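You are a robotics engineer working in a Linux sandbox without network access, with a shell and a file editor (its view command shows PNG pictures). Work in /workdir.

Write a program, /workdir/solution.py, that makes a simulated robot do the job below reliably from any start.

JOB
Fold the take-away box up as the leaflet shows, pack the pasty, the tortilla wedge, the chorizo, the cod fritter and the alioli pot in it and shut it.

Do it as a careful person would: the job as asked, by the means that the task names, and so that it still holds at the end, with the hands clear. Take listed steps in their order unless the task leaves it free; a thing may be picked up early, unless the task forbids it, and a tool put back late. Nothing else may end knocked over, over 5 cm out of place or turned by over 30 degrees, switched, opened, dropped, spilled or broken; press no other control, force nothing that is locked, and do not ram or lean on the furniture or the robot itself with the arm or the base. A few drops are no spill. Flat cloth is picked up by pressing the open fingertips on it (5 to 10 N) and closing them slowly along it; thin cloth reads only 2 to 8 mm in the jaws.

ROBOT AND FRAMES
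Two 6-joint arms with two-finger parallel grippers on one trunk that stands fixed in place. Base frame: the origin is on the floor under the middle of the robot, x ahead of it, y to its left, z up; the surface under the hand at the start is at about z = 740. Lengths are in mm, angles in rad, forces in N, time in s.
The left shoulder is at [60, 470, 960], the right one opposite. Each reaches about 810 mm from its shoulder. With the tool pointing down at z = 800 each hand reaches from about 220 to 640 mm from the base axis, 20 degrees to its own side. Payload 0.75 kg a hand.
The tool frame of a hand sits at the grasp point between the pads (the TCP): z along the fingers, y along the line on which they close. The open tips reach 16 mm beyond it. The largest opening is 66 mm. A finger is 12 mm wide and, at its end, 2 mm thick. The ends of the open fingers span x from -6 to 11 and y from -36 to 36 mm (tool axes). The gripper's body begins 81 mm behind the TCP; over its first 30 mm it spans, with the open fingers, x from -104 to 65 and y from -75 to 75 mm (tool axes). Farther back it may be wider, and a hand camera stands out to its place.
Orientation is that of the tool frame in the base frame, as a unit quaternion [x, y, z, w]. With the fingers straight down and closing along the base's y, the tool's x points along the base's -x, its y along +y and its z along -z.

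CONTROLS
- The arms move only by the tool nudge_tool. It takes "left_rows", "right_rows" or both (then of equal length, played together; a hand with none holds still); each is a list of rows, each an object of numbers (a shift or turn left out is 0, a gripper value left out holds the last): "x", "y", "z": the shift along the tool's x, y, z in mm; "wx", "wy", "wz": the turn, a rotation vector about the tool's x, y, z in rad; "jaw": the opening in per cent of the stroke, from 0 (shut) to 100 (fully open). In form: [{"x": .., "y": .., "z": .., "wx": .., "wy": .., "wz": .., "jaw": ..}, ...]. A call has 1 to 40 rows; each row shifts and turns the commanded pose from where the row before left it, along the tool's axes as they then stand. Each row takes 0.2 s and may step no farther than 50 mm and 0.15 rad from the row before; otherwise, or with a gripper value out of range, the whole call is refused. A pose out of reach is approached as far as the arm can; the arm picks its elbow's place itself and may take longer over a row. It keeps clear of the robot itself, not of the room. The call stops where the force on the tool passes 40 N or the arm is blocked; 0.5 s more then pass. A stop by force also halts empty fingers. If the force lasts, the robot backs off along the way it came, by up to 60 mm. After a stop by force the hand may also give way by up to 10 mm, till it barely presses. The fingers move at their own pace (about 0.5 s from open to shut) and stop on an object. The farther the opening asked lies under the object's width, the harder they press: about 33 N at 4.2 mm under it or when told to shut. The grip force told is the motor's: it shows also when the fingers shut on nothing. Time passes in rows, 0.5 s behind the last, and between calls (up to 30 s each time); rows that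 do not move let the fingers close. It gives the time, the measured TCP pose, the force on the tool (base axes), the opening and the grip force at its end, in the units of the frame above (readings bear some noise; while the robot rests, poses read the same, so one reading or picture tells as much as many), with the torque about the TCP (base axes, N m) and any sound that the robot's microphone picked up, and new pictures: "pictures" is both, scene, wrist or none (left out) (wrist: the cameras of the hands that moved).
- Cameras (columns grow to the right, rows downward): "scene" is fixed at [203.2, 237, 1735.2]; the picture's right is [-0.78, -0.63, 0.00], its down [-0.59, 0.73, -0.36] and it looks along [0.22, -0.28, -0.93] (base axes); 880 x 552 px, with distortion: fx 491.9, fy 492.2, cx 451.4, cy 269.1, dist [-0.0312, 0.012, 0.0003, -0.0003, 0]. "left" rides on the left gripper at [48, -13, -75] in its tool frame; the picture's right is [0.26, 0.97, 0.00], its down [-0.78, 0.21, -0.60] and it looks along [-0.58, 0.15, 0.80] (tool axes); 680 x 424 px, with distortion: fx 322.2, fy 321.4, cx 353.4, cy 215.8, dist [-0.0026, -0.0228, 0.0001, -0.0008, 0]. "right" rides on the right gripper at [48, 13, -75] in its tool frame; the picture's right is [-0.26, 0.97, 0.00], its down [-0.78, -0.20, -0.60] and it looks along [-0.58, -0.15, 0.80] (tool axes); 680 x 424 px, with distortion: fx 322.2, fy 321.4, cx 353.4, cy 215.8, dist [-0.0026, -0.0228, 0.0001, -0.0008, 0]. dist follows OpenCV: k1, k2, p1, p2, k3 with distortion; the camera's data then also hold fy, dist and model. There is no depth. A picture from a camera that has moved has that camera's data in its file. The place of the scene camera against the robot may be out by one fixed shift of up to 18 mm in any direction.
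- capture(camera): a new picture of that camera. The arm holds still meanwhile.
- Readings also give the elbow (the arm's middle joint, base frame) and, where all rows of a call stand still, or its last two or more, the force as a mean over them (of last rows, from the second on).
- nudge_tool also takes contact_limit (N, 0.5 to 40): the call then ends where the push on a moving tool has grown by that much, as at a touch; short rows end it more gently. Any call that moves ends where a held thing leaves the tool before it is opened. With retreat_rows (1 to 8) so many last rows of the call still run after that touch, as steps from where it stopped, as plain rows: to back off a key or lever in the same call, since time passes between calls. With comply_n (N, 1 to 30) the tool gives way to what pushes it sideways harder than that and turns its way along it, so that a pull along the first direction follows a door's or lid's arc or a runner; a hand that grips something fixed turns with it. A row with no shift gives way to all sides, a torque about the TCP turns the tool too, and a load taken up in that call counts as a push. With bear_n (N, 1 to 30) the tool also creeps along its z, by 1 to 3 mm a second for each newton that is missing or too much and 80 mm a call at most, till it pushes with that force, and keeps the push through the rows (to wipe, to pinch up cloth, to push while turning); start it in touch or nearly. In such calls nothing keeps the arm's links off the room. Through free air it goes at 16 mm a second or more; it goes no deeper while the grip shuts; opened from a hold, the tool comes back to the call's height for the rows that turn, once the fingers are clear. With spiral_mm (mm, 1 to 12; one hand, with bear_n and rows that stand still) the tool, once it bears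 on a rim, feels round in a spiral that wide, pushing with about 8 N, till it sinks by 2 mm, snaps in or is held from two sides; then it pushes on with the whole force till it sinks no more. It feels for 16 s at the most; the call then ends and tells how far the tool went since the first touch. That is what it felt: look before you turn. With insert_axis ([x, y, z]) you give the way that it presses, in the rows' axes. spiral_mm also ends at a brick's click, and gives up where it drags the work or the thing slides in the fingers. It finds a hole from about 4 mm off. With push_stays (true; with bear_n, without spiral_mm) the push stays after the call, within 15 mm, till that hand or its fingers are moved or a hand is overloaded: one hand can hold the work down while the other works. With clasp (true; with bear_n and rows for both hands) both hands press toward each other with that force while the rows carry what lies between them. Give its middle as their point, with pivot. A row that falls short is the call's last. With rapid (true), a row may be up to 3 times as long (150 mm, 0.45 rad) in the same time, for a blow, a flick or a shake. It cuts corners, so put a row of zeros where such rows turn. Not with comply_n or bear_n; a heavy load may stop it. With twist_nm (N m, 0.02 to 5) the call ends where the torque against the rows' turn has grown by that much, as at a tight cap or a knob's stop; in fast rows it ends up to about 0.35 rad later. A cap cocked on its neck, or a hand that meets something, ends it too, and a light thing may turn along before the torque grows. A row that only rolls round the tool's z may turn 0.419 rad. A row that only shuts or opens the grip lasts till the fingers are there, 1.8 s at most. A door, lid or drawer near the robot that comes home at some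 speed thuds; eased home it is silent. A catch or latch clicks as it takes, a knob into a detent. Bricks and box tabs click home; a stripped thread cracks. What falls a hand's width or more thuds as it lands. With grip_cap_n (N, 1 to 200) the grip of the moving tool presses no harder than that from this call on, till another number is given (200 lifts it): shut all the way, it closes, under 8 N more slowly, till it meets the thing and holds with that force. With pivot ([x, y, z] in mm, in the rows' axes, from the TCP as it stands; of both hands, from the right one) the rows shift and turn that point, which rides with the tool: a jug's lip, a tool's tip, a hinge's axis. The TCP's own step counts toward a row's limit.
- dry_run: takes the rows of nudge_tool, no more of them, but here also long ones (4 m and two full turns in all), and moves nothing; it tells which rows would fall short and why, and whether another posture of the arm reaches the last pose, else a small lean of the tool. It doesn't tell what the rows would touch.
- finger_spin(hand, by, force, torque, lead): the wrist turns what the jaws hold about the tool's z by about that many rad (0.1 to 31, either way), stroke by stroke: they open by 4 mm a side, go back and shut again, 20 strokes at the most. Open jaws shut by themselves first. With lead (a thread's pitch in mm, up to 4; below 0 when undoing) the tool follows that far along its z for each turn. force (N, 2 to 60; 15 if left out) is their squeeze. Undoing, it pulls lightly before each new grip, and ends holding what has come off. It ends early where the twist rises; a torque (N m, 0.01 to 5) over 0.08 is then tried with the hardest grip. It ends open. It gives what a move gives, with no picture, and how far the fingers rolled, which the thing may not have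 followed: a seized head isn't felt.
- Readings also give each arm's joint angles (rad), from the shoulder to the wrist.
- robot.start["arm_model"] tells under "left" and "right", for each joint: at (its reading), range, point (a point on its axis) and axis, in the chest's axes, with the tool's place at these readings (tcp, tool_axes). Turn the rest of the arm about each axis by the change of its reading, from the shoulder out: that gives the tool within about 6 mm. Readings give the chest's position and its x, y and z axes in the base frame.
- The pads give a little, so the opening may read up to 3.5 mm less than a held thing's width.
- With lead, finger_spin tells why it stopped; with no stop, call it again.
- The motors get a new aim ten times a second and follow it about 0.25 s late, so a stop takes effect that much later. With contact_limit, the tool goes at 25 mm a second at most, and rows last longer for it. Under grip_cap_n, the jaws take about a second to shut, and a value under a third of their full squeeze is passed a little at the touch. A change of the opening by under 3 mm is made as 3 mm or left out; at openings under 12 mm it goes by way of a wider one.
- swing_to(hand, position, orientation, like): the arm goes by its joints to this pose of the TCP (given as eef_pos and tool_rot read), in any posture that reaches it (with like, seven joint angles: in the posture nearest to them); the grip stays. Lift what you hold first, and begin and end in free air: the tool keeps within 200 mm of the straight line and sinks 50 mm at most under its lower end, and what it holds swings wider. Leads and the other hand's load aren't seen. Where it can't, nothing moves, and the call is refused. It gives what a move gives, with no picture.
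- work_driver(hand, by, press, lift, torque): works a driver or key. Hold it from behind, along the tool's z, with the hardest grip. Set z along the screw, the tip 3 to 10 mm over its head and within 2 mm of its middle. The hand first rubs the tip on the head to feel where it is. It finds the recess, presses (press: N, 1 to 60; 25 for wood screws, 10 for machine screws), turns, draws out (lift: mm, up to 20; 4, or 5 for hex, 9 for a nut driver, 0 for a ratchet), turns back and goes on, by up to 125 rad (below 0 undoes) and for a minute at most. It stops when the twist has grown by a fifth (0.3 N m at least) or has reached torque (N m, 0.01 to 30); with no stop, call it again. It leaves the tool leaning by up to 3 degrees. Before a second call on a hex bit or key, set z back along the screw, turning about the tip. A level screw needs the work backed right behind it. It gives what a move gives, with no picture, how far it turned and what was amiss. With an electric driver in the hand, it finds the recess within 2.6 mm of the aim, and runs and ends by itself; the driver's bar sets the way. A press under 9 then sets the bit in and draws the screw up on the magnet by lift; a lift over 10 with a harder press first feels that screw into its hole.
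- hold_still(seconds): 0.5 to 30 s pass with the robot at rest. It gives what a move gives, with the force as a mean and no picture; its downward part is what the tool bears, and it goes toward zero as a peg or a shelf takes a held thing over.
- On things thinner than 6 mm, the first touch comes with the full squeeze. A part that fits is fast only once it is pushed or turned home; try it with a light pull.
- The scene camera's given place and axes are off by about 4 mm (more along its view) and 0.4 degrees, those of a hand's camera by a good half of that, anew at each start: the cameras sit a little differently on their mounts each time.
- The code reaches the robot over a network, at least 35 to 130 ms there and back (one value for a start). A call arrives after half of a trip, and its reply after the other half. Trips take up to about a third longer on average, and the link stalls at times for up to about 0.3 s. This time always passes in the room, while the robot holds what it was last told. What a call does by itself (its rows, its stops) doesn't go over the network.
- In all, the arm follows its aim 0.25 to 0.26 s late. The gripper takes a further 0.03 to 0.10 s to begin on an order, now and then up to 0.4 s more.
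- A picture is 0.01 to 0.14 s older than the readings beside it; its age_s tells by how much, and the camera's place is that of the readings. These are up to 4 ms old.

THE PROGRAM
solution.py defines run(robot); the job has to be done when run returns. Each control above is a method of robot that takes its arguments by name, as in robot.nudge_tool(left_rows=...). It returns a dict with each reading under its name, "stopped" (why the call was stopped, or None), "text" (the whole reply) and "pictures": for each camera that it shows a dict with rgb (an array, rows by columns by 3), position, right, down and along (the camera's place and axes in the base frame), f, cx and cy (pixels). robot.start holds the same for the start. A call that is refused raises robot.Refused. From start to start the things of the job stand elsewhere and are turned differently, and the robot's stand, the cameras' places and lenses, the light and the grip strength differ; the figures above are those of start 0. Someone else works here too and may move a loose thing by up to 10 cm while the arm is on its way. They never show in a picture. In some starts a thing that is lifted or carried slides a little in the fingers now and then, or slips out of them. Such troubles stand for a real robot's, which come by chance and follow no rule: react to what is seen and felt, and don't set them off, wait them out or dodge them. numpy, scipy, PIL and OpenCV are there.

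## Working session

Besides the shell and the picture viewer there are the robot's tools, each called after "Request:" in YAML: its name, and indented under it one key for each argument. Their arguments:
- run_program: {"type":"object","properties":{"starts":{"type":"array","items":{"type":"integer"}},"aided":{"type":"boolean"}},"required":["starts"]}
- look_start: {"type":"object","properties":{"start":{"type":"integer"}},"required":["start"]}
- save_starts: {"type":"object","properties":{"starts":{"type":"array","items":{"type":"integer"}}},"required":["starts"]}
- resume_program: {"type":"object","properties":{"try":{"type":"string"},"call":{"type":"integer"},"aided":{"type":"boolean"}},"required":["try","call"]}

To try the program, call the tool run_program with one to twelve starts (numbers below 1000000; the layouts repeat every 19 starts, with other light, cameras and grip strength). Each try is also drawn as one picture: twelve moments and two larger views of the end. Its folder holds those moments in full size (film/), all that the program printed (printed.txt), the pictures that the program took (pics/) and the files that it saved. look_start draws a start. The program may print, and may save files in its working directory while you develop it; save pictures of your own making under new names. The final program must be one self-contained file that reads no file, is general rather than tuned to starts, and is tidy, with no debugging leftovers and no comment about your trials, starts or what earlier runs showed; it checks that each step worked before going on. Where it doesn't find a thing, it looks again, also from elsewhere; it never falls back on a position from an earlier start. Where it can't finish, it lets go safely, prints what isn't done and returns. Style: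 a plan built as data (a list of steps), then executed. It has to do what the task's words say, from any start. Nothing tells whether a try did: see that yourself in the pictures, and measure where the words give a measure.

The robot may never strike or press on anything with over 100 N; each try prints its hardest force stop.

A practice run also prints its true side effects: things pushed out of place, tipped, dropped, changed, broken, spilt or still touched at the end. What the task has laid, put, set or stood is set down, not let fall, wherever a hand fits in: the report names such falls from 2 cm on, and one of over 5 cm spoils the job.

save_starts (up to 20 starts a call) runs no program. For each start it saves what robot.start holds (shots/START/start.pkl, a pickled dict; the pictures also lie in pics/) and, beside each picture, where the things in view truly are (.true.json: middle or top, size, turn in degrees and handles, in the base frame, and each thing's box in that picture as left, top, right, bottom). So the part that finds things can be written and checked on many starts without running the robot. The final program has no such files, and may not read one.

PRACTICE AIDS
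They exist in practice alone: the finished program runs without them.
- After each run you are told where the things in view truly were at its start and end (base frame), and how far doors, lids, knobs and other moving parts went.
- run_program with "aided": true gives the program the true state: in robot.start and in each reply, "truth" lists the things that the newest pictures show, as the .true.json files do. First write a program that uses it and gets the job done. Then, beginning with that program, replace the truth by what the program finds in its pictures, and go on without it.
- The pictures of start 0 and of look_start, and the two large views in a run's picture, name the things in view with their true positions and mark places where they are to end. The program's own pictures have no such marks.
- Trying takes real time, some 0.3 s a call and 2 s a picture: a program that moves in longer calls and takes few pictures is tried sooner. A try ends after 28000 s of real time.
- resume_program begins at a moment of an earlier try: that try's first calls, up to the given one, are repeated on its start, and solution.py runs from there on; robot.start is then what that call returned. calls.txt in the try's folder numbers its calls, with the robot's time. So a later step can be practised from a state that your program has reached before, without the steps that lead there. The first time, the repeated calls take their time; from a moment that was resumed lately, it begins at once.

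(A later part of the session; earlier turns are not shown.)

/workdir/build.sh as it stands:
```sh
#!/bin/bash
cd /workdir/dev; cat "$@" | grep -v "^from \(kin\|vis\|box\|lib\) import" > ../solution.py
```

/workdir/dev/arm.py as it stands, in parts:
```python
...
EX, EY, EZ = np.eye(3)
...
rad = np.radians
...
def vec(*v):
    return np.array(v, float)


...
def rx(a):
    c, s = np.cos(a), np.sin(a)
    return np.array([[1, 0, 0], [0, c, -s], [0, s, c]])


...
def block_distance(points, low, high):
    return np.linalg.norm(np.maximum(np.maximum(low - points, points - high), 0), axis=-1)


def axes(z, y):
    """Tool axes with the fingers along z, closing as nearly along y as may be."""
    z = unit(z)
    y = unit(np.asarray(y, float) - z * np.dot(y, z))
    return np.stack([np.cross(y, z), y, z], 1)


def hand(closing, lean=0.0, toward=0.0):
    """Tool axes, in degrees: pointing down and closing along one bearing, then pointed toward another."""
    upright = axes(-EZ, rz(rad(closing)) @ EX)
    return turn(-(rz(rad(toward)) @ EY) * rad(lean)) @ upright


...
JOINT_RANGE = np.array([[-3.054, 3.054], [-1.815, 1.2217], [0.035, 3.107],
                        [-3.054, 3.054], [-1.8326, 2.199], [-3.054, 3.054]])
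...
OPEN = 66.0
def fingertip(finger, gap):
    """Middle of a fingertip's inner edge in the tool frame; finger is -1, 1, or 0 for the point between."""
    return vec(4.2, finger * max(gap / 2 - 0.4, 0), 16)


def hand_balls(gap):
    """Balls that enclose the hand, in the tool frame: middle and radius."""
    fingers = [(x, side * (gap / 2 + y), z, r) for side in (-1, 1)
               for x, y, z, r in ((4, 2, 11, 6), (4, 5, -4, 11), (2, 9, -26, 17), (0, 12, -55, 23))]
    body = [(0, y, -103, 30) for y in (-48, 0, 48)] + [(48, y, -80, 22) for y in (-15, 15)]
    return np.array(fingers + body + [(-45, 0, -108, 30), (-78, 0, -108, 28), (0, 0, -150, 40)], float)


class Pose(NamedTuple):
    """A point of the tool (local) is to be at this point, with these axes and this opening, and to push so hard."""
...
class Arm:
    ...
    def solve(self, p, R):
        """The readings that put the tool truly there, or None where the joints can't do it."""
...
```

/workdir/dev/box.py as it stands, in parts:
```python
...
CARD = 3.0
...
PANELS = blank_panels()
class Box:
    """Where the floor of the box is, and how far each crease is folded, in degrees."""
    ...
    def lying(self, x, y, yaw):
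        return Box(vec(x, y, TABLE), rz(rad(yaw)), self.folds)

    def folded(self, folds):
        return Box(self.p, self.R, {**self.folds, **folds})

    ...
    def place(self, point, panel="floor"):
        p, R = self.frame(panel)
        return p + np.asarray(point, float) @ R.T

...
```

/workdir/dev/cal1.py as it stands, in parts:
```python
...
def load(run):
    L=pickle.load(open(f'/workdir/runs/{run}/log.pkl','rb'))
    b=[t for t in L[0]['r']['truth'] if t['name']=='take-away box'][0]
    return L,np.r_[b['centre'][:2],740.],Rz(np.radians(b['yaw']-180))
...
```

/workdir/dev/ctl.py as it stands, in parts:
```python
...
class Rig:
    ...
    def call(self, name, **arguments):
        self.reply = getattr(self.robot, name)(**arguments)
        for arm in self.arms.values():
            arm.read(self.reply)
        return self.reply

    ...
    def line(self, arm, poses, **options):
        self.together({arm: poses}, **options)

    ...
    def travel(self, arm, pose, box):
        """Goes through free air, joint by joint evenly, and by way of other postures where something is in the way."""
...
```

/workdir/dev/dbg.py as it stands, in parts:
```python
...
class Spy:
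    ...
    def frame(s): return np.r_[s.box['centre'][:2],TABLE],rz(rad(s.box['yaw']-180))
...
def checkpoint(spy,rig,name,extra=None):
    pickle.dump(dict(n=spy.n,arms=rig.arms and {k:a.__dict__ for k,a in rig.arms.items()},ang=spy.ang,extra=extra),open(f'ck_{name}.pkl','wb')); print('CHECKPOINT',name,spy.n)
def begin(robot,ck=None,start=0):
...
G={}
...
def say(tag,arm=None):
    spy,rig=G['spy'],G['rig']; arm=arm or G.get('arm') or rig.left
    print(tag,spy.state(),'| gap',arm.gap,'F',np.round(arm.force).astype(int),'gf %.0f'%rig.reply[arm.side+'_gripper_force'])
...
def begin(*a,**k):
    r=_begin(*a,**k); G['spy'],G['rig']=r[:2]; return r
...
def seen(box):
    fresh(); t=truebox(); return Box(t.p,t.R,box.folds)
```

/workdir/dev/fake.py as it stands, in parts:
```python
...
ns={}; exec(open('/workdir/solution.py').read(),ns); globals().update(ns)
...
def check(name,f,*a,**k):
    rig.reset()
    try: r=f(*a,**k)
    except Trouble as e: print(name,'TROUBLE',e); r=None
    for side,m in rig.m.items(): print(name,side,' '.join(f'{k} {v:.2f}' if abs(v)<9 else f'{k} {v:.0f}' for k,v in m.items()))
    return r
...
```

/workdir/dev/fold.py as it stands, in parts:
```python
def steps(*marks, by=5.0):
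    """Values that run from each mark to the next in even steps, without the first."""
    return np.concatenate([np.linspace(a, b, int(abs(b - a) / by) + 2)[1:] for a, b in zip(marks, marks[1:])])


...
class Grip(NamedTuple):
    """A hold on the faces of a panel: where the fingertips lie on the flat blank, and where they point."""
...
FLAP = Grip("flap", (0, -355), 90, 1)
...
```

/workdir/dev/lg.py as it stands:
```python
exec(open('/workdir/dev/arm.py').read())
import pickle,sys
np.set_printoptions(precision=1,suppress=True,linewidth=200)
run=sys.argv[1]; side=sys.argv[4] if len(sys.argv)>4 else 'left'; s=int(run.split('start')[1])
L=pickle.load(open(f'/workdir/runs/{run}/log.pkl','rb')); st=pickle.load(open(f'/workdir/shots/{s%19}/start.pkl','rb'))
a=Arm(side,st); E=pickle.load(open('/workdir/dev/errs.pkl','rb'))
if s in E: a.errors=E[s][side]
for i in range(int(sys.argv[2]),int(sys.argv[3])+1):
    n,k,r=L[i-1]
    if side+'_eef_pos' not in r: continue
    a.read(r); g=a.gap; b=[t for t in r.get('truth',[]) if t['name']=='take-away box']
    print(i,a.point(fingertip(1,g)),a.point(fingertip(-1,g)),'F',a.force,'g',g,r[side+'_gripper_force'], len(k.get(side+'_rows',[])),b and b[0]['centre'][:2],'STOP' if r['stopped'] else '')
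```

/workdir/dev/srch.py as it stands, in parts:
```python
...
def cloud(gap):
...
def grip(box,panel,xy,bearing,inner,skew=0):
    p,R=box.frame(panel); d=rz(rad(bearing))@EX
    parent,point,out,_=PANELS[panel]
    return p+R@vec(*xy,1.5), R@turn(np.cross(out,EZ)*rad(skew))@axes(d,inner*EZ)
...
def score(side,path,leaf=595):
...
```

```bash
cd /workdir; python3 - <<'E'
import pickle
L=pickle.load(open('runs/061_start0/log.pkl','rb'))
for n,k,r in L[-7:-1]:
    print({t['name'][14:]:t['now'] for t in r.get('truth',[]) if 'now' in t and ('wall' in t['name'] or 'side' in t['name'])}, [x for x in r if x not in L[0][2]], r['stopped'])
print(L[-4][2]['text'][:900])
E
cd dev; python3 lg.py 061_start0 17 23; ls ../runs/062_start0/film
```

```text
{'inner wall': 74.6, 'front wall': 88.7, 'wall top': 88.1, 'left side': 89.0, 'right side': 89.0} [] None
{'front wall': 90.4, 'inner wall': 108.5, 'wall top': 71.7, 'left side': 88.4, 'right side': 88.4} ['stopped in row 4 (left hand)'] stopped in row 4 (left hand): the held thing left the tool; the commanded pose is now the measured one
{'front wall': 90.4, 'inner wall': 108.1, 'wall top': 72.1, 'left side': 88.4, 'right side': 88.4} [] None
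{'front wall': 90.4, 'inner wall': 108.0, 'wall top': 72.3, 'left side': 88.4, 'right side': 88.4} [] None
{'front wall': 89.7, 'inner wall': 108.2, 'wall top': 70.0, 'left side': 88.3, 'right side': 88.4} [] None
{'wall top': 70.0, 'inner wall': 108.1, 'front wall': 89.7, 'left side': 88.3, 'right side': 88.3} [] None
t: 291.7
left_eef_pos: [411.3, 396.7, 764.6]
left_tool_rot: [0.023, 0.998, 0.061, 0.009]
left_wrist_force: [1.9, -0.4, 2.5]
left_mean force: [2.44, -0.43, 2.81]
left_moment: [-0.19, -0.01, 0.02]
left_finger_gap: 8.7
left_gripper_force: 32.9
left_joint angles: [0.274, 0.447, 0.0, 2.063, -0.202, 0.654, 0.389]
left_elbow: [236.0, 420.1, 1205.0]
right_eef_pos: [410.3, 19.0, 921.7]
right_tool_rot: [-0.027, 0.966, 0.257, 0.018]
right_wrist_force: [-0.2, 0.2, 0.3]
right_mean force: [-0.03, 0.02, 0.35]
right_moment: [0.02, 0.02, 0.07]
right_finger_gap: 1.7
right_gripper_force: 33.1
right_joint angles: [0.845, 0.649, 0.0, 1.15, 0.394, 0.962, 0.621]
right_elbow: [211.8, -299.0, 1163.0]
left joints allow a turn about the tool's z of: [3.316, -2.618]
chest position: [0.1, -0.0, 959.9]
chest axes: [[1.0, 0.0, 0.0], [0.0, 1.0, 0.0], [0.0, 0.0, 1.0]]
17 [400.1 404.5 747.6] [400.4 375.8 744.4] F [-5.8  4.4  5.1] g 29.7 4.4 1 [404.0, 301.0] 
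18 [403.5 403.7 750.8] [403.4 381.1 748.3] F [ 0.8  0.  -4. ] g 23.5 13.6 4 [407.0, 300.0] 
19 [407.7 402.3 751.1] [407.7 394.5 750.3] F [-4.4  1.6  0.7] g 8.7 26.2 4 [410.0, 300.0] STOP
20 [406.5 402.7 750.3] [406.5 394.8 749.4] F [ 4.4 -0.7  2.2] g 8.7 27.1 1 [409.0, 300.0] 
21 [406.  402.8 750. ] [406.  394.9 749.1] F [ 1.9 -0.4  2.5] g 8.7 32.9 6 [409.0, 300.0] 
22 [407.5 417.8 757.4] [407.4 388.9 757.6] F [ 7.  -3.5 -4.4] g 29.7 0.0 4 [409.0, 301.0] 
23 [405.4 417.9 836.7] [405.2 389.  836.9] F [-0.5  0.1 -5.5] g 29.7 0.1 5 [409.0, 301.0] 
00_253s.png
01_268s.png
02_268s.png
03_284s.png
04_284s.png
05_295s.png
06_295s.png
07_296s.png
08_296s.png
09_308s.png
10_308s.png
11_308s.png
```

```bash
cd /workdir/dev; cat > e9.py <<'E'
def fine(tag):
    a=G['spy'].fresh; print(tag,{k:a.get(k) for k in('front','top','inner','sideN')},'gap',G['rig'].left.gap,G['rig'].reply['left_gripper_force'],np.round(G['rig'].left.force))
def run(robot):
    spy,rig,f=begin(robot,ck='061_start0/ck_rolled.pkl'); L,R=rig.left,rig.right
    G['hide']=('flap','lid','earNb','earFb')
    try:
        b=seen(Box(None,None,f))
        def at(z,lean,gap,down=0): return Pose(b.place((0,98.3,z)),b.R@axes(rx(-rad(lean))@-EZ,EY),gap=gap,push=-down*EZ)
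        rig.travel(L,at(90,-3,30),b); rig.line(L,[at(12,-3,30)],step=12); fine('down')
        rig.line(L,[at(12,-3,0)]*7,grip_cap_n=6,loose=True); fine('cap6')
        rig.call('hold_still',seconds=3); fine('held')
        rig.line(L,[at(12,-3,0)]*5,grip_cap_n=12,loose=True); fine('cap12')
        rig.call('hold_still',seconds=3); fine('held')
        rig.line(L,[at(12,-3,0)]*5,grip_cap_n=200,loose=True); fine('cap200')
        rig.line(L,[at(12,-3,0)]*5,grip_cap_n=8,loose=True); fine('cap8')
        rig.line(L,[at(12,-3,0,12)]*5,loose=True); fine('down12')
        rig.line(L,[at(12,-3,30)]*4,loose=True,grip_cap_n=200); fine('open')
        rig.line(L,[at(90,-3,30)]); fine('out')
        rig.call('hold_still',seconds=20); fine('held')
        checkpoint(spy,rig,'home',b.folds)
    except Trouble as e: print(e)
    finally: pickle.dump(spy.log,open('log.pkl','wb'))
E
../build.sh arm.py ctl.py box.py fold.py dbg.py e9.py
```

```text
(no output)
```

Request:
resume_program:
  try: "061_start0"
  call: 118
  aided: true

```text
start 0: the program ran to its end; ended at 339 s after 13 calls; force stops 0; side effects: tapas box flap is still touched; picture: runs/063_start0/film.png
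truly, at the start (base frame, mm): take-away box middle [458.0, 229.0, 741.0], turned 180.0 degrees; pasty middle [328.0, -305.0, 754.0], turned -86.0 degrees; take-away box inside top [458.0, 227.0, 743.0], turned 180.0 degrees; tortilla wedge middle [390.0, -305.0, 757.0], turned -90.0 degrees; chorizo middle [452.0, -305.0, 756.0], turned -96.0 degrees; cod fritter middle [510.0, -305.0, 758.0], turned -82.0 degrees; alioli pot middle [572.0, -305.0, 759.0], turned -90.0 degrees; black order tray middle [450.0, -305.0, 746.0], turned -90.0 degrees; take-away box right back ear middle [338.0, 104.0, 741.0], turned to 0.0 degrees (shut 90.0, open 0.0); take-away box right lid wing middle [347.0, -20.0, 741.0], turned to 0.0 degrees (shut 90.0, open 0.0); take-away box lid flap middle [458.0, -133.0, 741.0], turned to 0.0 degrees (shut 90.0, open 0.0); take-away box back wall middle [458.0, 103.0, 741.0], turned to -0.0 degrees (shut 90.0, open 0.0); take-away box lid middle [458.0, -17.0, 741.0], turned to 0.0 degrees (shut 90.0, open 0.0); take-away box right side middle [338.0, 229.0, 741.0], turned to 0.0 degrees (shut 90.0, open 0.0); take-away box left lid wing middle [569.0, -21.0, 741.0], turned to 0.0 degrees (shut 90.0, open 0.0); take-away box left back ear middle [578.0, 104.0, 741.0], turned to 0.0 degrees (shut 90.0, open 0.0)
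truly, at the end (base frame, mm): take-away box middle [409.0, 301.0, 741.0], turned -180.0 degrees; pasty middle [328.0, -305.0, 754.0], turned -86.0 degrees; take-away box inside top [409.0, 299.0, 743.0], turned -180.0 degrees; tortilla wedge middle [390.0, -305.0, 757.0], turned -90.0 degrees; chorizo middle [452.0, -305.0, 756.0], turned -96.0 degrees; alioli pot middle [572.0, -305.0, 759.0], turned -90.0 degrees; take-away box lid flap middle [409.0, 22.0, 913.0], turned to 7.2 degrees (shut 90.0, open 0.0); take-away box wall top middle [408.0, 400.0, 790.0], turned to 80.9 degrees (shut 90.0, open 0.0); take-away box inner wall middle [408.0, 396.0, 767.0], turned to 98.2 degrees (shut 90.0, open 0.0); take-away box front wall middle [408.0, 403.0, 766.0], turned to 89.5 degrees (shut 90.0, open 0.0); take-away box left front ear middle [476.0, 400.0, 766.0], turned to 89.6 degrees (shut 90.0, open 0.0); take-away box lid middle [409.0, 92.0, 821.0], turned to 48.1 degrees (shut 90.0, open 0.0); take-away box left side middle [506.0, 301.0, 766.0], turned to 88.7 degrees (shut 90.0, open 0.0); take-away box left lid wing middle [520.0, 90.0, 823.0], turned to 0.0 degrees (shut 90.0, open 0.0); take-away box right lid wing middle [298.0, 90.0, 823.0], turned to 0.0 degrees (shut 90.0, open 0.0); take-away box right side middle [312.0, 301.0, 766.0], turned to 88.7 degrees (shut 90.0, open 0.0)
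truly, parts that move: take-away box right back ear turns from 90 (shut) to 0 (open) degrees: 0 at the start, 0 to 0 on the way, 0 at the end; take-away box right lid wing turns from 90 (shut) to 0 (open) degrees: 0 at the start, 0 to 0 on the way, 0 at the end; take-away box lid flap turns from 90 (shut) to 0 (open) degrees: 0 at the start, 0 to 7.4 on the way, 7.2 at the end; take-away box back wall turns from 90 (shut) to 0 (open) degrees: -0 at the start, -0 to -0 on the way, -0 at the end; take-away box lid turns from 90 (shut) to 0 (open) degrees: 0 at the start, 0 to 48.7 on the way, 48.1 at the end; take-away box right side turns from 90 (shut) to 0 (open) degrees: 0 at the start, 0 to 88.7 on the way, 88.7 at the end; take-away box left lid wing turns from 90 (shut) to 0 (open) degrees: 0 at the start, 0 to 0 on the way, 0 at the end; take-away box left back ear turns from 90 (shut) to 0 (open) degrees: 0 at the start, 0 to 0 on the way, 0 at the end
down {'front': 89.7, 'top': 70.0, 'inner': 107.8, 'sideN': 88.3} gap 29.7 0.0 [ 2. -0.  4.]
cap6 {'front': 89.8, 'top': 69.8, 'inner': 108.0, 'sideN': 88.3} gap 10.4 8.3 [-1.  1.  3.]
held {'front': 89.8, 'top': 69.8, 'inner': 108.2, 'sideN': 88.3} gap 10.4 7.5 [-2. -0.  4.]
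cap12 {'front': 90.0, 'top': 73.4, 'inner': 106.8, 'sideN': 88.5} gap 8.7 13.1 [ 3. -0.  5.]
held {'front': 90.0, 'top': 75.5, 'inner': 104.8, 'sideN': 88.6} gap 8.7 13.4 [2. 0. 4.]
cap200 {'front': 90.0, 'top': 75.8, 'inner': 104.5, 'sideN': 88.6} gap 8.7 13.2 [2. 0. 4.]
cap8 {'front': 90.0, 'top': 76.1, 'inner': 104.2, 'sideN': 88.6} gap 8.7 13.3 [2. 1. 5.]
down12 {'front': 90.0, 'top': 78.3, 'inner': 102.1, 'sideN': 88.7} gap 8.7 13.5 [ 1.  0. 10.]
   SOUND ['heard: click, click'] ['heard']
open {'front': 89.5, 'top': 80.9, 'inner': 98.2, 'sideN': 88.7} gap 29.7 0.1 [ 2.  1. -4.]
out {'front': 89.5, 'top': 80.9, 'inner': 98.2, 'sideN': 88.7} gap 29.7 0.0 [-0.  1. -5.]
held {'front': 89.5, 'top': 80.9, 'inner': 98.2, 'sideN': 88.7} gap 29.7 0.1 [ 2.  0. -3.]
CHECKPOINT home 131
```

```bash
cd /workdir/dev
cat fake.py srch.py s1.py f1.py
```

```text
"""Offline reach and clearance check: python3 fake.py  (after build)"""
import pickle,sys,numpy as np
ns={}; exec(open('/workdir/solution.py').read(),ns); globals().update(ns)
start=pickle.load(open('/workdir/shots/0/start.pkl','rb'))
BODY=np.array([(x,y,z) for x,y in ((-25,75),(-25,-75),(25,75),(25,-75),(-104,25),(-104,-25),(65,30),(65,-30)) for z in (-81,-111)],float)
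class Fake(Rig):
    def __init__(s):
        s.robot=type('R',(),dict(start=start)); Rig.__init__(s,s.robot); s.reset()
    def reset(s): s.m={}
    def anchor(s,a): pass
    def play(s,paths,free=False,**o):
        for arm,path in paths.items(): s.play1(arm,path)
    def play1(s,arm,path):
        m=s.m.setdefault(arm.side,dict(jump=0,table=1e9,stand=1e9,reach=0,q4=9,lim=9,xmax=0))
        for q,_,g,_ in path:
            p,R=arm.forward(q); B=p+BODY@R.T
            m['jump']=max(m['jump'],np.abs(q-arm.aim).max()); m['table']=min(m['table'],B[:,2].min()-740); m['stand']=min(m['stand'],np.maximum(B[:,0]-170,B[:,2]-833).min())
            m['reach']=max(m['reach'],np.linalg.norm(p-R[:,2]*WRIST_TO_TCP-arm.shoulder)); m['q4']=min(m['q4'],q[4]); m['lim']=min(m['lim'],np.minimum(q-JOINT_RANGE[:,0],JOINT_RANGE[:,1]-q).min())
            m['xmax']=max(m['xmax'],(B[:,0]-.36*(B[:,2]-740)).max())
            arm.aim=arm.q=q; m['rows']=m.get('rows',0)+1
            if g is not None: arm.gap=g
        arm.push=path[-1][3]
        return True
def check(name,f,*a,**k):
    rig.reset()
    try: r=f(*a,**k)
    except Trouble as e: print(name,'TROUBLE',e); r=None
    for side,m in rig.m.items(): print(name,side,' '.join(f'{k} {v:.2f}' if abs(v)<9 else f'{k} {v:.0f}' for k,v in m.items()))
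    return r
ns['fresh']=ns['say']=lambda *a,**k:None; ns['print']=lambda *a,**k:None
rig=Fake(); L,Rr=rig.left,rig.right
exec(open('/workdir/dev/arm.py').read()); exec(open('/workdir/dev/box.py').read())
import pickle,itertools
start=pickle.load(open('/workdir/shots/0/start.pkl','rb'))
A={s:Arm(s,start) for s in ('left','right')}
def cloud(gap):
    P=[]
    for L in (30,50,70,90):
        for s in (1,-1):
            for x in (-.6-.354*min(L,50),8.9+.21*min(L,50)): P+= [(x,s*(gap/2+2.9+.4*L),16-L),(x,s*gap/2,16-L)]
    P+=[(x,y,z) for x,y in ((-25,75),(-25,-75),(25,75),(25,-75),(0,75),(0,-75),(-104,25),(-104,-25),(65,30),(65,-30),(-65,25),(-65,-25),(0,0)) for z in (-81,-111)]
    P+=[(48+a,b,-62) for a in (-15,15) for b in (-32,32)]
    P+=[(x,y,z) for x in (-35,35) for y in (-35,35) for z in (-150,-200,-230)]
    return np.array(P,float)
def grip(box,panel,xy,bearing,inner,skew=0):
    p,R=box.frame(panel); d=rz(rad(bearing))@EX
    parent,point,out,_=PANELS[panel]
    return p+R@vec(*xy,1.5), R@turn(np.cross(out,EZ)*rad(skew))@axes(d,inner*EZ)
def panel_clear(box,B,skip=()):
    m=1e9
    for n,(_,_,_,o) in PANELS.items():
        if n in skip: continue
        p,R=box.frame(n); l=(B-p)@R; lo,hi=o.min(0),o.max(0)
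        d=np.linalg.norm(np.c_[np.maximum(np.maximum(lo-l[:,:2],l[:,:2]-hi),0),l[:,2]-1.5],axis=1).min(); m=min(m,d)
    return m
def score(side,path,leaf=595):
    a=A[side]; m=dict(reach=1e9,q4lo=9,lim=9,jump=0,table=1e9,stand=1e9,leaf=1e9); last=None
    for (pt,R),gap in path:
        p=pt-R@fingertip(0,0); q=a.inverse(p,R)
        if q is None: return -99,m
        B=p+cloud(gap)@R.T
        m['reach']=min(m['reach'],585-np.linalg.norm(p-R[:,2]*WRIST_TO_TCP-a.shoulder)); m['q4lo']=min(m['q4lo'],q[4])
        m['lim']=min(m['lim'],np.minimum(q-JOINT_RANGE[:,0],JOINT_RANGE[:,1]-q).min())
        if last is not None: m['jump']=max(m['jump'],np.abs(q-last).max())
        last=q
        m['table']=min(m['table'],B[:,2].min()-740); m['stand']=min(m['stand'],np.maximum(B[:,0]-170,B[:,2]-833).min()); m['leaf']=min(m['leaf'],leaf-(B[:,0]-.36*(B[:,2]-740)).max())
    s=min(m['reach']/30,(m['q4lo']-.3)/.2,(m['lim']-.04)/.15,(.9-m['jump'])/.3,m['table']/25,m['stand']/25,m['leaf']/25)
    return s,m
def fmt(m): return ' '.join(f'{k} {v:.2f}' if abs(v)<5 else f'{k} {v:.0f}' for k,v in m.items())
def down(x,y,yaw,pitch,folds={}):
    return Box(None,None,{**folds,'lid':pitch}).lying(x,y,yaw).tipped(vec(0,-149.5,0),EX,pitch)
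from srch import *
def rolled(b,edge,a): return b.tipped(vec(edge,0,0),EY*np.sign(edge),a)
for panel,sg,xs,edge in (('near side',-1,(390,420,445),144.5),('far side',1,(340,360,380),-96.5)):
  res=[]
  for x,y,Y,sl,skew,inner,roll in itertools.product(xs,(270,320),(-40,0,40),(-15,0,15,28),(32,),(1,-1),(27,)):
    bearing=(0-sl) if sg<0 else 180+sl; worst=(9,None)
    for dr,yaw in ((-3,-4),(3,4)):
        b=Box(None,None).lying(x,y,yaw); xy=(sg*(144.5-20*np.cos(rad(sl))-2),Y)
        p,R=grip(rolled(b,edge,roll+dr),panel,xy,bearing,inner,skew)
        path=[((p-R[:,2]*50,R),50)]+[(grip(rolled(b,edge,(roll+dr)*t).folded({panel:skew+(1-t)*40}),panel,xy,bearing,inner),3) for t in (1,.5)]+[(grip(b.folded({panel:a}),panel,xy,bearing,inner),3) for a in np.linspace(skew+40,140,9)]
        s,m=score('left',path)
        s=min(m['reach']/30,(m['q4lo']-.3)/.2,(m['lim']-.04)/.15,(.9-m['jump'])/.3,m['table']/12,m['stand']/20,m['leaf']/20) if s>-50 else s
        if s<worst[0]: worst=(s,m)
    res.append((worst[0],(x,y,Y,sl,inner,skew),worst[1]))
  res.sort(key=lambda r:-r[0])
  for x in xs:
    for y in (270,320):
      for r in [r for r in res if r[1][0]==x and r[1][1]==y][:2]: print(panel,'%.2f'%r[0],r[1],fmt(r[2]))
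from fake import *
rig.call=lambda *a,**k:None
b=Box(None,None,{'lid':27,'flap':8,'near side':81,'far side':81}).lying(390,330,0)
rig.travel(Rr,FLAP.pose(b),None); rig.travel(L,FAR.pose(b,back=80),None)
for g in EARS: b=check(g.panel,fold_ear,rig,b,g)
b=drag(rig,b,400,300)
b=check('front',raise_front,rig,b)
for s in (1,-1):
    ns['SIGN']=s; check('roll',roll_over,rig,b)
```

```bash
cd /workdir/dev; cat > s2.py <<'E'
from srch import *
import sys
BASE={'near side':89,'far side':89,'near front ear':90,'far front ear':90,'near back ear':84,'far back ear':84,'front':90,'rim':85,'liner':95}
def top(b,panel,xy,bearing,inner):
    for a in range(100,175,3):
        p,R=grip(b.folded({panel:a}),panel,xy,bearing,inner); B=p-R@fingertip(0,0)+cloud(3)@R.T
        P,Q=b.frame('lid'); l=(B-P)@Q
        if ((l[:,2]<3)&(abs(l[:,0])<94)&(l[:,1]>-385)&(l[:,1]<-100)).any(): return a-3
    return 175
for panel,sg in (('near wing',-1),('far wing',1)):
  for back in (0,28):
   for x,y in ((400,180),(400,250),(370,180)):
    res=[]
    for s,inner in itertools.product((15,30,45,60,75),(1,-1)):
        b=Box(None,None,{**BASE,'back':back,'lid':31}).lying(x,y,0)
        d=vec(-sg*np.sin(rad(s)),np.cos(rad(s))); xy=vec(sg*(126+6*min(s/45,1)),-323+max(s-45,0)*.4)+23*d; bearing=np.degrees(np.arctan2(d[1],d[0]))
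        T=top(b,panel,xy,bearing,inner)
        p,R=grip(b,panel,xy,bearing,inner)
        path=[((p-R[:,2]*50,R),50)]+[(grip(b.folded({panel:a}),panel,xy,bearing,inner),3) for a in np.linspace(0,min(T+8,155),14)]
        sc,m=score('right',path); res.append((sc,s,inner,T,m))
    res.sort(key=lambda r:-r[0])
    print(panel,back,x,y,' | '.join(f'{r[0]:.1f} s{r[1]} i{r[2]} T{r[3]}' for r in res[:4]))
for back in (0,28):
  for x,y in ((400,180),(400,250),(370,180)):
    res=[]
    for s,inner in itertools.product((-45,-30,0,15,30,45,60),(1,-1)):
        b=Box(None,None,{**BASE,'back':back,'lid':31}).lying(x,y,0)
        d=vec(np.sin(rad(s)),np.cos(rad(s))); xy=vec(-30*np.sign(s),-382.5)+22*d; bearing=90-s
        for T in (140,120,100,80):
            path=[(grip(b.folded({'flap':a}),'flap',xy,bearing,inner),3) for a in np.linspace(0,T,14)]
            sc,m=score('right',path)
            if sc>0: res.append((sc,s,inner,T)); break
    res.sort(key=lambda r:(-r[3],-r[0]))
    print('flap',back,x,y,' | '.join(f'{r[0]:.1f} s{r[1]} i{r[2]} T{r[3]}' for r in res[:5]))
E
python3 s2.py
```

```text
near wing 0 400 180 0.6 s15 i1 T127 | -1.2 s45 i-1 T139 | -1.8 s60 i-1 T139 | -2.5 s75 i-1 T142
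near wing 0 400 250 -0.0 s15 i1 T127 | -1.2 s45 i-1 T139 | -1.7 s30 i-1 T133 | -1.8 s60 i-1 T139
near wing 0 370 180 0.0 s15 i1 T127 | -1.4 s45 i-1 T139 | -2.0 s60 i-1 T139 | -2.7 s75 i-1 T142
near wing 28 400 180 0.5 s30 i-1 T133 | 0.3 s15 i-1 T121 | -0.1 s15 i1 T127 | -17.5 s45 i1 T139
near wing 28 400 250 0.7 s15 i-1 T121 | -17.5 s15 i1 T127 | -99.0 s30 i1 T139 | -99.0 s30 i-1 T133
near wing 28 370 180 0.8 s30 i-1 T133 | 0.3 s15 i-1 T121 | -0.2 s45 i-1 T139 | -0.3 s15 i1 T127
far wing 0 400 180 0.7 s15 i-1 T127 | -1.2 s15 i1 T121 | -99.0 s30 i1 T133 | -99.0 s30 i-1 T139
far wing 0 400 250 -0.2 s15 i-1 T127 | -1.2 s15 i1 T121 | -99.0 s30 i1 T133 | -99.0 s30 i-1 T139
far wing 0 370 180 1.2 s15 i-1 T127 | 0.0 s15 i1 T121 | -0.4 s30 i-1 T139 | -1.4 s30 i1 T133
far wing 28 400 180 -99.0 s15 i1 T121 | -99.0 s15 i-1 T127 | -99.0 s30 i1 T133 | -99.0 s30 i-1 T139
far wing 28 400 250 -99.0 s15 i1 T121 | -99.0 s15 i-1 T127 | -99.0 s30 i1 T133 | -99.0 s30 i-1 T139
far wing 28 370 180 -99.0 s15 i1 T121 | -99.0 s15 i-1 T127 | -99.0 s30 i1 T133 | -99.0 s30 i-1 T139
flap 0 400 180 0.1 s45 i-1 T140 | 1.1 s60 i-1 T120 | 0.2 s15 i1 T100 | 1.1 s0 i1 T80
flap 0 400 250 1.1 s60 i-1 T120 | 0.0 s45 i-1 T120
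flap 0 370 180 0.0 s45 i-1 T140 | 1.0 s60 i-1 T120 | 0.0 s0 i1 T100
flap 28 400 180 0.5 s60 i-1 T140 | 0.3 s60 i1 T140 | 0.5 s45 i-1 T80 | 0.3 s45 i1 T80
flap 28 400 250 
flap 28 370 180 0.2 s60 i-1 T140 | 0.1 s60 i1 T140 | 0.8 s45 i-1 T80 | 0.5 s45 i1 T80
```

```bash
cd /workdir/dev; cat > s3.py <<'E'
from srch import *
import sys
BASE={'near side':89,'far side':89,'near front ear':90,'far front ear':90,'near back ear':84,'far back ear':84,'front':90,'rim':85,'liner':95}
TT={15:130,30:140,45:145,60:145,75:145,90:145}
def best(side,b,panel):
    res=[]
    if panel=='flap':
        for s,inner in itertools.product((-60,-45,-30,0,30,45,60),(1,-1)):
            d=vec(np.sin(rad(s)),np.cos(rad(s))); xy=vec(-30*np.sign(s),-382.5)+22*d
            path=[(grip(b.folded({'flap':a}),'flap',xy,90-s,inner),3) for a in np.linspace(0,135,12)]
            res.append((score(side,path)[0],s,inner))
    else:
        sg=-1 if 'near' in panel else 1
        for s,inner in itertools.product((15,30,45,60,75,90),(1,-1)):
            d=vec(-sg*np.sin(rad(s)),np.cos(rad(s))); xy=vec(sg*(126+6*min(s/45,1)),-323+max(s-45,0)*.4)+23*d; bearing=np.degrees(np.arctan2(d[1],d[0]))
            p,R=grip(b,panel,xy,bearing,inner)
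            path=[((p-R[:,2]*50,R),50)]+[(grip(b.folded({panel:a}),panel,xy,bearing,inner),3) for a in np.linspace(0,TT[s],12)]
            res.append((score(side,path)[0],s,inner))
    res.sort(key=lambda r:-r[0]); ok=[r for r in res if r[0]>0.2]
    return ' '.join(f'{r[1]}{"+" if r[2]>0 else "-"}({r[0]:.1f})' for r in ok[:3]) or '.'
for yaw in (180,205,150,90):
  for back in (15,28,50):
    for x,y in ((400,30),(400,110),(360,60)):
        b=Box(None,None,{**BASE,'back':back,'lid':31}).lying(x,y,yaw)
        print(yaw,back,x,y,' | '.join(best('left',b,p) for p in ('near wing','far wing','flap')))
E
time python3 s3.py
```

```text
180 15 400 30 15+(0.6) | 15-(1.1) | .
180 15 400 110 15+(1.3) | 15-(1.8) 30-(0.7) | -30-(0.8) 0-(0.7)
180 15 360 60 15-(1.5) 15+(1.4) 30+(0.6) | 15-(1.2) | -30-(0.4)
180 28 400 30 15-(0.6) | 45+(1.1) 15-(0.7) 60+(0.5) | -60+(0.9) -30-(0.4)
180 28 400 110 15-(0.6) | 15-(1.7) | -30-(1.2)
180 28 360 60 15-(2.1) 30-(0.4) | 45-(1.1) 45+(1.1) 15-(0.9) | -60+(0.8) -30-(0.7)
180 50 400 30 . | 15+(2.2) 30+(2.2) 45+(0.5) | -60-(1.0) -60+(0.9) -45-(0.5)
180 50 400 110 . | 15+(2.1) 30+(2.1) 45+(1.4) | -60-(1.0) -60+(0.9) -45-(0.8)
180 50 360 60 . | 30+(2.3) 15+(2.2) 45+(1.4) | -45+(0.3)
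205 15 400 30 45-(1.7) 60-(1.5) 45+(0.3) | 30+(1.2) 45+(0.4) 15+(0.3) | -60+(0.6) -45+(0.6)
205 15 400 110 15+(1.0) 15-(1.0) 45-(0.9) | 30+(0.9) 45+(0.4) 15+(0.3) | -60+(0.6)
205 15 360 60 60-(1.8) 45-(1.8) 15+(0.3) | 30+(1.2) 15+(0.5) 45+(0.4) | .
205 28 400 30 45-(2.4) 30-(2.3) 15-(1.8) | 30+(2.4) 45+(1.8) 15+(1.3) | -60-(0.6) -60+(0.6)
205 28 400 110 45-(2.1) 15-(1.8) 30-(1.8) | 30+(2.2) 45+(1.8) 15+(1.3) | -60+(0.8) -60-(0.7) -45+(0.4)
205 28 360 60 45-(2.4) 30-(2.2) 15-(1.7) | 30+(2.4) 45+(1.8) 15+(1.8) | -60-(0.2)
205 50 400 30 15-(1.6) 30-(0.2) | 15+(2.4) 30+(2.0) 45+(0.6) | .
205 50 400 110 15-(2.5) 30-(1.4) | 30+(2.4) 15+(2.4) 45+(1.8) | -60-(0.3) -60+(0.3)
205 50 360 60 15-(2.5) 30-(1.8) 45-(0.3) | 30+(2.5) 15+(2.4) 45+(1.5) | .
150 15 400 30 . | 15-(2.1) 30-(1.4) 45-(0.3) | -30-(1.3)
150 15 400 110 . | 15-(2.1) 30-(1.7) 45-(0.9) | -30-(0.8)
150 15 360 60 . | 15-(2.1) 30-(1.6) 45-(0.6) | 0-(1.1) -30-(1.1)
150 28 400 30 . | 15-(2.0) 30-(1.4) | -30-(1.8) 0-(0.2)
150 28 400 110 . | 15-(2.1) 30-(1.5) | -30-(1.5) 0-(1.0)
150 28 360 60 . | 15-(2.0) 30-(1.4) | -30-(1.6) 0-(1.0)
150 50 400 30 . | 15-(2.0) 30-(0.8) | -30-(1.4) -45-(0.5)
150 50 400 110 . | 15-(2.0) 30-(1.2) | -30-(1.2) -45-(0.4)
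150 50 360 60 . | 15-(2.0) 30-(1.1) | -30-(1.0) -45-(0.4)
90 15 400 30 . | . | .
90 15 400 110 . | . | .
90 15 360 60 . | . | .
90 28 400 30 . | . | .
90 28 400 110 . | . | .
90 28 360 60 . | . | .
90 50 400 30 . | . | .
90 50 400 110 . | . | -60+(0.7)
90 50 360 60 . | . | -60+(1.3)
real	0m4.519s
user	0m4.623s
sys	0m0.070s
```

```bash
cd /workdir/dev; cat > s4.py <<'E'
from srch import *
BASE={'near side':89,'far side':89,'near front ear':90,'far front ear':90,'near back ear':84,'far back ear':84,'front':90,'rim':85,'liner':95,'near wing':82,'far wing':82}
def clear(b,panel,p,R):
    B=hand_balls(3)[[2,3,6,7,8,9,10,11,12,13,14,15]]; P=p-R@fingertip(0,0)+B[:,:3]@R.T; m=1e9
    for n,(_,_,_,o) in PANELS.items():
        if n==panel: continue
        a,Q=b.frame(n); m=min(m,(block_distance((P-a)@Q,np.r_[o.min(0),0],np.r_[o.max(0),3])-B[:,3]).min())
    return m
for yaw,back,x,y in ((205,28,400,70),(205,20,400,70),(195,28,400,70),(180,28,400,70),(165,28,400,70)):
    b=Box(None,None,{**BASE,'back':back,'lid':31}).lying(x,y,yaw); res=[]
    for s,inner,x0 in itertools.product((-70,-60,-45,-30,-15,0,30,45,60),(1,-1),(-50,0,50)):
        d=vec(np.sin(rad(s)),np.cos(rad(s))); xy=vec(x0,-382.5)+22*d*np.r_[1,min(1/d[1],1.3)]
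        for T in (140,130,120,110,100,90):
            st=[b.folded({'flap':a}) for a in np.linspace(0,T,12)]
            path=[(grip(k,'flap',xy,90-s,inner),3) for k in st]
            sc=score('left',path)[0]
            if sc>0.3:
                c=min(clear(k,'flap',*p[0]) for k,p in zip(st[-4:],path[-4:]))
                if c>-2: res.append((T,sc,s,inner,x0,c)); break
    res.sort(key=lambda r:(-r[0],-r[1]))
    print(yaw,back,' | '.join('T%d sc%.1f s%d i%d x%d c%.0f'%r for r in res[:5]))
E
python3 s4.py
```

```text
205 28 T140 sc0.3 s-45 i-1 x-50 c0 | T120 sc0.8 s-60 i-1 x-50 c-0 | T120 sc0.3 s-45 i-1 x50 c-1 | T110 sc1.2 s-45 i1 x0 c-0 | T110 sc0.5 s-30 i1 x-50 c18
205 20 T120 sc0.5 s-30 i1 x50 c4 | T120 sc0.4 s-30 i-1 x50 c12 | T110 sc1.6 s-45 i1 x0 c-0 | T110 sc0.8 s-15 i-1 x-50 c33 | T110 sc0.6 s-15 i-1 x0 c33
195 28 T120 sc1.3 s-45 i-1 x50 c-1 | T120 sc0.4 s-60 i-1 x-50 c-0 | T120 sc0.4 s-30 i1 x50 c4 | T120 sc0.3 s-30 i-1 x50 c12 | T110 sc0.7 s-45 i1 x0 c-0
180 28 T140 sc1.1 s-30 i-1 x-50 c9 | T140 sc0.8 s-30 i-1 x0 c-1 | T130 sc0.3 s-15 i-1 x-50 c20 | T120 sc0.8 s-30 i-1 x50 c12 | T120 sc0.8 s-15 i-1 x0 c27
165 28 T140 sc1.6 s-30 i-1 x-50 c9 | T140 sc1.5 s-30 i-1 x0 c-1 | T140 sc0.9 s-15 i-1 x0 c11 | T140 sc0.9 s-15 i-1 x-50 c11 | T130 sc1.4 s-15 i-1 x50 c8
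```

```bash
cd /workdir/dev; cat > s5.py <<'E'
from srch import *
BASE={'near side':89,'far side':89,'near front ear':90,'far front ear':90,'near back ear':84,'far back ear':84,'front':90,'rim':85,'liner':95}
def sc(b,panel,xy,bearing,inner,T):
    p,R=grip(b,panel,xy,bearing,inner)
    return score('left',[((p-R[:,2]*45,R),50)]+[(grip(b.folded({panel:a}),panel,xy,bearing,inner),3) for a in np.linspace(0,T,14)])[0]
def best(bs,panel):
    res=[]
    if panel=='flap':
        for s,inner,x0 in itertools.product((-40,-30,-20),(1,-1),(-50,0)):
            d=vec(np.sin(rad(s)),np.cos(rad(s))); xy=vec(x0,-382.5)+22*d
            res.append((min(sc(b,panel,xy,90-s,inner,135) for b in bs),s,inner,x0))
    else:
        sg=-1 if 'near' in panel else 1
        for s,inner in itertools.product((25,35,45),(1,-1)):
            d=vec(-sg*np.sin(rad(s)),np.cos(rad(s))); xy=vec(sg*(126+6*min(s/45,1)),-323)+23*d
            res.append((min(sc(b,panel,xy,np.degrees(np.arctan2(d[1],d[0])),inner,148) for b in bs),s,inner,0))
    r=max(res); return r
out=[]
for yaw,back,x,y in itertools.product((180,188,196,204),(20,28,36),(360,400,430),(20,70,120)):
    bs=[Box(None,None,{**BASE,'back':back+d,'lid':31}).lying(x,y,yaw+e) for d,e in ((-5,-3),(5,3),(5,-3),(-5,3))]
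    r=[best(bs,p) for p in ('near wing','far wing','flap')]
    out.append((min(k[0] for k in r),yaw,back,x,y,r))
out.sort(key=lambda o:-o[0])
for o in out[:10]: print(o[1:5],' | '.join('%.1f s%d i%d x%d'%k for k in o[5]))
E
time python3 s5.py
```

```text
(188, 28, 360, 120) 0.6 s25 i-1 x0 | 0.4 s25 i-1 x0 | 0.3 s-30 i-1 x-50
(180, 28, 360, 120) 0.3 s25 i-1 x0 | 0.7 s25 i-1 x0 | 0.9 s-30 i-1 x-50
(180, 20, 360, 120) 0.1 s25 i1 x0 | 0.2 s25 i-1 x0 | 0.9 s-20 i-1 x-50
(188, 28, 400, 70) 0.4 s25 i-1 x0 | 0.7 s45 i1 x0 | 0.0 s-30 i-1 x-50
(180, 36, 360, 120) -0.0 s25 i-1 x0 | 0.1 s25 i-1 x0 | 0.2 s-30 i-1 x-50
(188, 36, 360, 120) 1.3 s25 i-1 x0 | 1.0 s35 i1 x0 | -0.0 s-40 i-1 x0
(196, 28, 430, 120) 0.5 s25 i-1 x0 | 0.6 s45 i1 x0 | -0.1 s-30 i-1 x-50
(196, 20, 360, 120) 0.1 s25 i1 x0 | -0.1 s45 i1 x0 | 0.3 s-30 i-1 x-50
(196, 28, 400, 120) 0.4 s25 i-1 x0 | 0.5 s45 i1 x0 | -0.1 s-30 i-1 x-50
(188, 36, 400, 120) 0.0 s25 i-1 x0 | 1.0 s45 i1 x0 | -0.1 s-30 i-1 x-50
real	0m42.263s
user	0m41.633s
sys	0m0.158s
```

```bash
cd /workdir/dev; cat > lid.py <<'E'


def pinning(box, y=-30, lean=28):
    """Poses of a hand that holds the floor down with both fingertips, leaning away from the lid."""
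    return lambda z, press=0: Pose(box.place((0, y, z)), box.R @ hand(180, lean, -90), vec(-0.6, 0, 16), OPEN, -press * EZ)


def pin(rig, arm, box, press=18):
    pose = pinning(box)
    rig.travel(arm, pose(80), box)
    rig.line(arm, [pose(12)], step=15)
    rig.line(arm, [pose(CARD), pose(CARD, press)], step=3)


def unpin(rig, arm, box):
    pose = pinning(box)
    rig.line(arm, [pose(CARD), pose(10), pose(90)], step=15)


def raise_back(rig, box):
    right = rig.right

    def at(back, lid, flap, **options):
        return FLAP.pose(box.folded({"back": back, "lid": lid, "flap": flap}), **options)

    pin(rig, rig.left, box); say('pinned')
    keys = [(0, 52, 8), (25, 36, 0), (58, 25, -4), (30, 31, 0)]
    for a, b in zip(keys, keys[1:]):
        rig.line(right, [at(*values) for values in np.linspace(a, b, 9)[1:]]); say(str(b), right)
        if b[0] > 50:
            rig.call("hold_still", seconds=3)
    rig.line(right, [at(*keys[-1], gap=OPEN)] * 3 + [at(*keys[-1], back=45)], loose=True); say('free', right)
    box = box.folded({"back": 30, "lid": 31, "flap": 0})
    unpin(rig, rig.left, box)
    rig.travel(right, Pose(vec(340, -330, 960), hand(90)), box)
    return box


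def turn_round(rig, box, x, y, yaw):
    arm = rig.left

    def at(b, z, gap=None):
        return Pose(b.place((97, -45, z)), b.R @ hand(SIGN), gap=gap)

    rig.travel(arm, at(box, 90, 40), box)
    rig.line(arm, [at(box, 24)], step=15)
    rig.line(arm, [at(box, 24, 0)] * 3, grip_cap_n=200); say('shut')
    way = [box.lying(*np.add(np.multiply((box.p[0], box.p[1], box.yaw), 1 - t), np.multiply((x, y, yaw), t))
                     + (20 * np.sin(np.pi * t), 0, 0)) for t in np.linspace(0, 1, 25)]
    rig.line(arm, [at(b, 27) for b in way]); say('turned')
    box = way[-1]
    rig.line(arm, [at(box, 24)] + [at(box, 24, 40)] * 3 + [at(box, 95)], step=15); say('free')
    return box


SIGN = 0


def ease(arm, poses):
    """How far these poses keep from the limits of the arm; under 0 where it can't run through them."""
    path = [arm.solve(pose.point - pose.axes @ pose.local, pose.axes) for pose in poses]
    if any(q is None for q in path):
        return -np.inf
    q = np.array(path)
    return min(np.minimum(q - JOINT_RANGE[:, 0], JOINT_RANGE[:, 1] - q).min() / 0.2, (q[:, 2].min() - 0.35) / 0.2,
               (q[:, 4].min() - 0.15) / 0.3, (0.8 - np.abs(np.diff(q, axis=0)).max()) / 0.3)


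def slanted(panel, edge, bearing, inner, depth=23):
    return Grip(panel, tuple(vec(*edge) + depth * vec(np.cos(rad(bearing)), np.sin(rad(bearing)))), bearing, inner)


def wing_grips(where, sign):
    return [(slanted(where + " wing", (sign * (126 + slant / 7.5), -323), 90 + sign * slant, inner), top)
            for slant, top in ((45, 152), (35, 148), (25, 144), (15, 138)) for inner in (1, -1)]


FLAP_GRIPS = [(slanted("flap", (x, -382.5), 90 + slant, inner), top)
              for top in (138, 125) for slant in (30, 20, 40) for x in (-45, 0) for inner in (1, -1)]


def fold_on_lid(rig, box, choices):
    arm = rig.left

    def merit(choice):
        grip, top = choice
        poses = [grip.pose(box, back=45)] + [grip.pose(box.folded({grip.panel: a})) for a in steps(0, top, by=10)]
        return min(ease(arm, poses), 1) + top / 25

    grip, top = max(choices, key=merit); print(grip, top, merit((grip, top)) - top / 25)

    def at(angle, **options):
        return grip.pose(box.folded({grip.panel: angle}), **options)

    rig.travel(arm, at(0, back=45, gap=50), box)
    rig.line(arm, [at(0)], step=15)
    rig.line(arm, [at(0, gap=0)] * 3); say('shut')
    rig.line(arm, [at(a) for a in steps(0, top, by=5)], step=30); say('over')
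    rig.call("hold_still", seconds=3)
    rest = 0.55 * top
    rig.line(arm, [at(a) for a in steps(top, rest + 8, by=6)] + [at(rest + 4, gap=30), at(rest), at(rest, back=50)],
             step=30, loose=True); say('free')
    return box.folded({grip.panel: rest})
E
cat > f3.py <<'E'
from fake import *
rig.call=lambda *a,**k:None
ns['print']=print
BASE={'near side':89,'far side':89,'near front ear':90,'far front ear':90,'near back ear':84,'far back ear':84,'front':90,'rim':85,'liner':95}
b=Box(None,None,{**BASE,'lid':52,'flap':8}).lying(400,300,0)
rig.travel(Rr,FLAP.pose(b),None); rig.travel(L,Pose(b.place((0,98,90)),hand(90)),None)
b=check('drag',drag,rig,b,390,130)
b=check('back',raise_back,rig,b)
for s in (0,180):
    ns['SIGN']=s; c=check('turn',turn_round,rig,b,385,100,-174)
    if c: break
b=c
check('pin',pin,rig,Rr,b)
for g in (wing_grips('near',-1),wing_grips('far',1),FLAP_GRIPS): b=check('fold',fold_on_lid,rig,b,g)
E
../build.sh arm.py ctl.py box.py fold.py lid.py; python3 f3.py
```

```text
drag right jump 0.07 table 211 stand 159 reach 524 q4 0.86 lim 0.62 xmax 422 rows 12Traceback (most recent call last):
  File "/workdir/dev/f3.py", line 8, in <module>
    b=check('back',raise_back,rig,b)
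  File "/workdir/dev/fake.py", line 26, in check
    try: r=f(*a,**k)
           ~^^^^^^^^
  File "<string>", line 735, in raise_back
TypeError: raise_back.<locals>.at() got multiple values for argument 'back'
```

```bash
cd /workdir/dev; sed -i 's/def at(back, lid, flap, \*\*options):/def at(wall, lid, flap, **options):/; s/{"back": back, "lid": lid, "flap": flap}/{"back": wall, "lid": lid, "flap": flap}/' lid.py; ../build.sh arm.py ctl.py box.py fold.py lid.py; python3 f3.py
```

```text
drag right jump 0.07 table 211 stand 159 reach 524 q4 0.86 lim 0.62 xmax 422 rows 12
back left jump 0.07 table 40 stand 145 reach 430 q4 0.53 lim 0.56 xmax 448 rows 49
back right jump 0.16 table 216 stand 159 reach 577 q4 0.87 lim 0.58 xmax 411 rows 42
turn TROUBLE the left hand can't reach [288.  90. 783.]
turn left jump 0.07 table 121 stand 145 reach 584 q4 0.72 lim 0.18 xmax 518 rows 51
turn left jump 0.10 table 121 stand 35 reach 589 q4 0.78 lim 0.12 xmax 528 rows 100
pin TROUBLE the right hand can't reach [383. 123. 834.]
Grip(panel='near wing', spot=(np.float64(-117.47440863059259), np.float64(-304.15950298135317)), bearing=55, inner=-1) 148 0.9072847889503199
fold left jump 0.09 table 164 stand 104 reach 575 q4 0.50 lim 0.18 xmax 581 rows 86
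Grip(panel='far wing', spot=(np.float64(115.7365440327094), np.float64(-306.7365440327094)), bearing=135, inner=1) 152 1.0
fold left jump 0.13 table 144 stand 51 reach 515 q4 0.74 lim 0.21 xmax 422 rows 127
Grip(panel='flap', spot=(np.float64(-56.49999999999999), np.float64(-362.5814157129579)), bearing=120, inner=-1) 138 0.7205409396908902
fold left jump 0.25 table 76 stand 140 reach 445 q4 0.47 lim 0.14 xmax 433 rows 77
```

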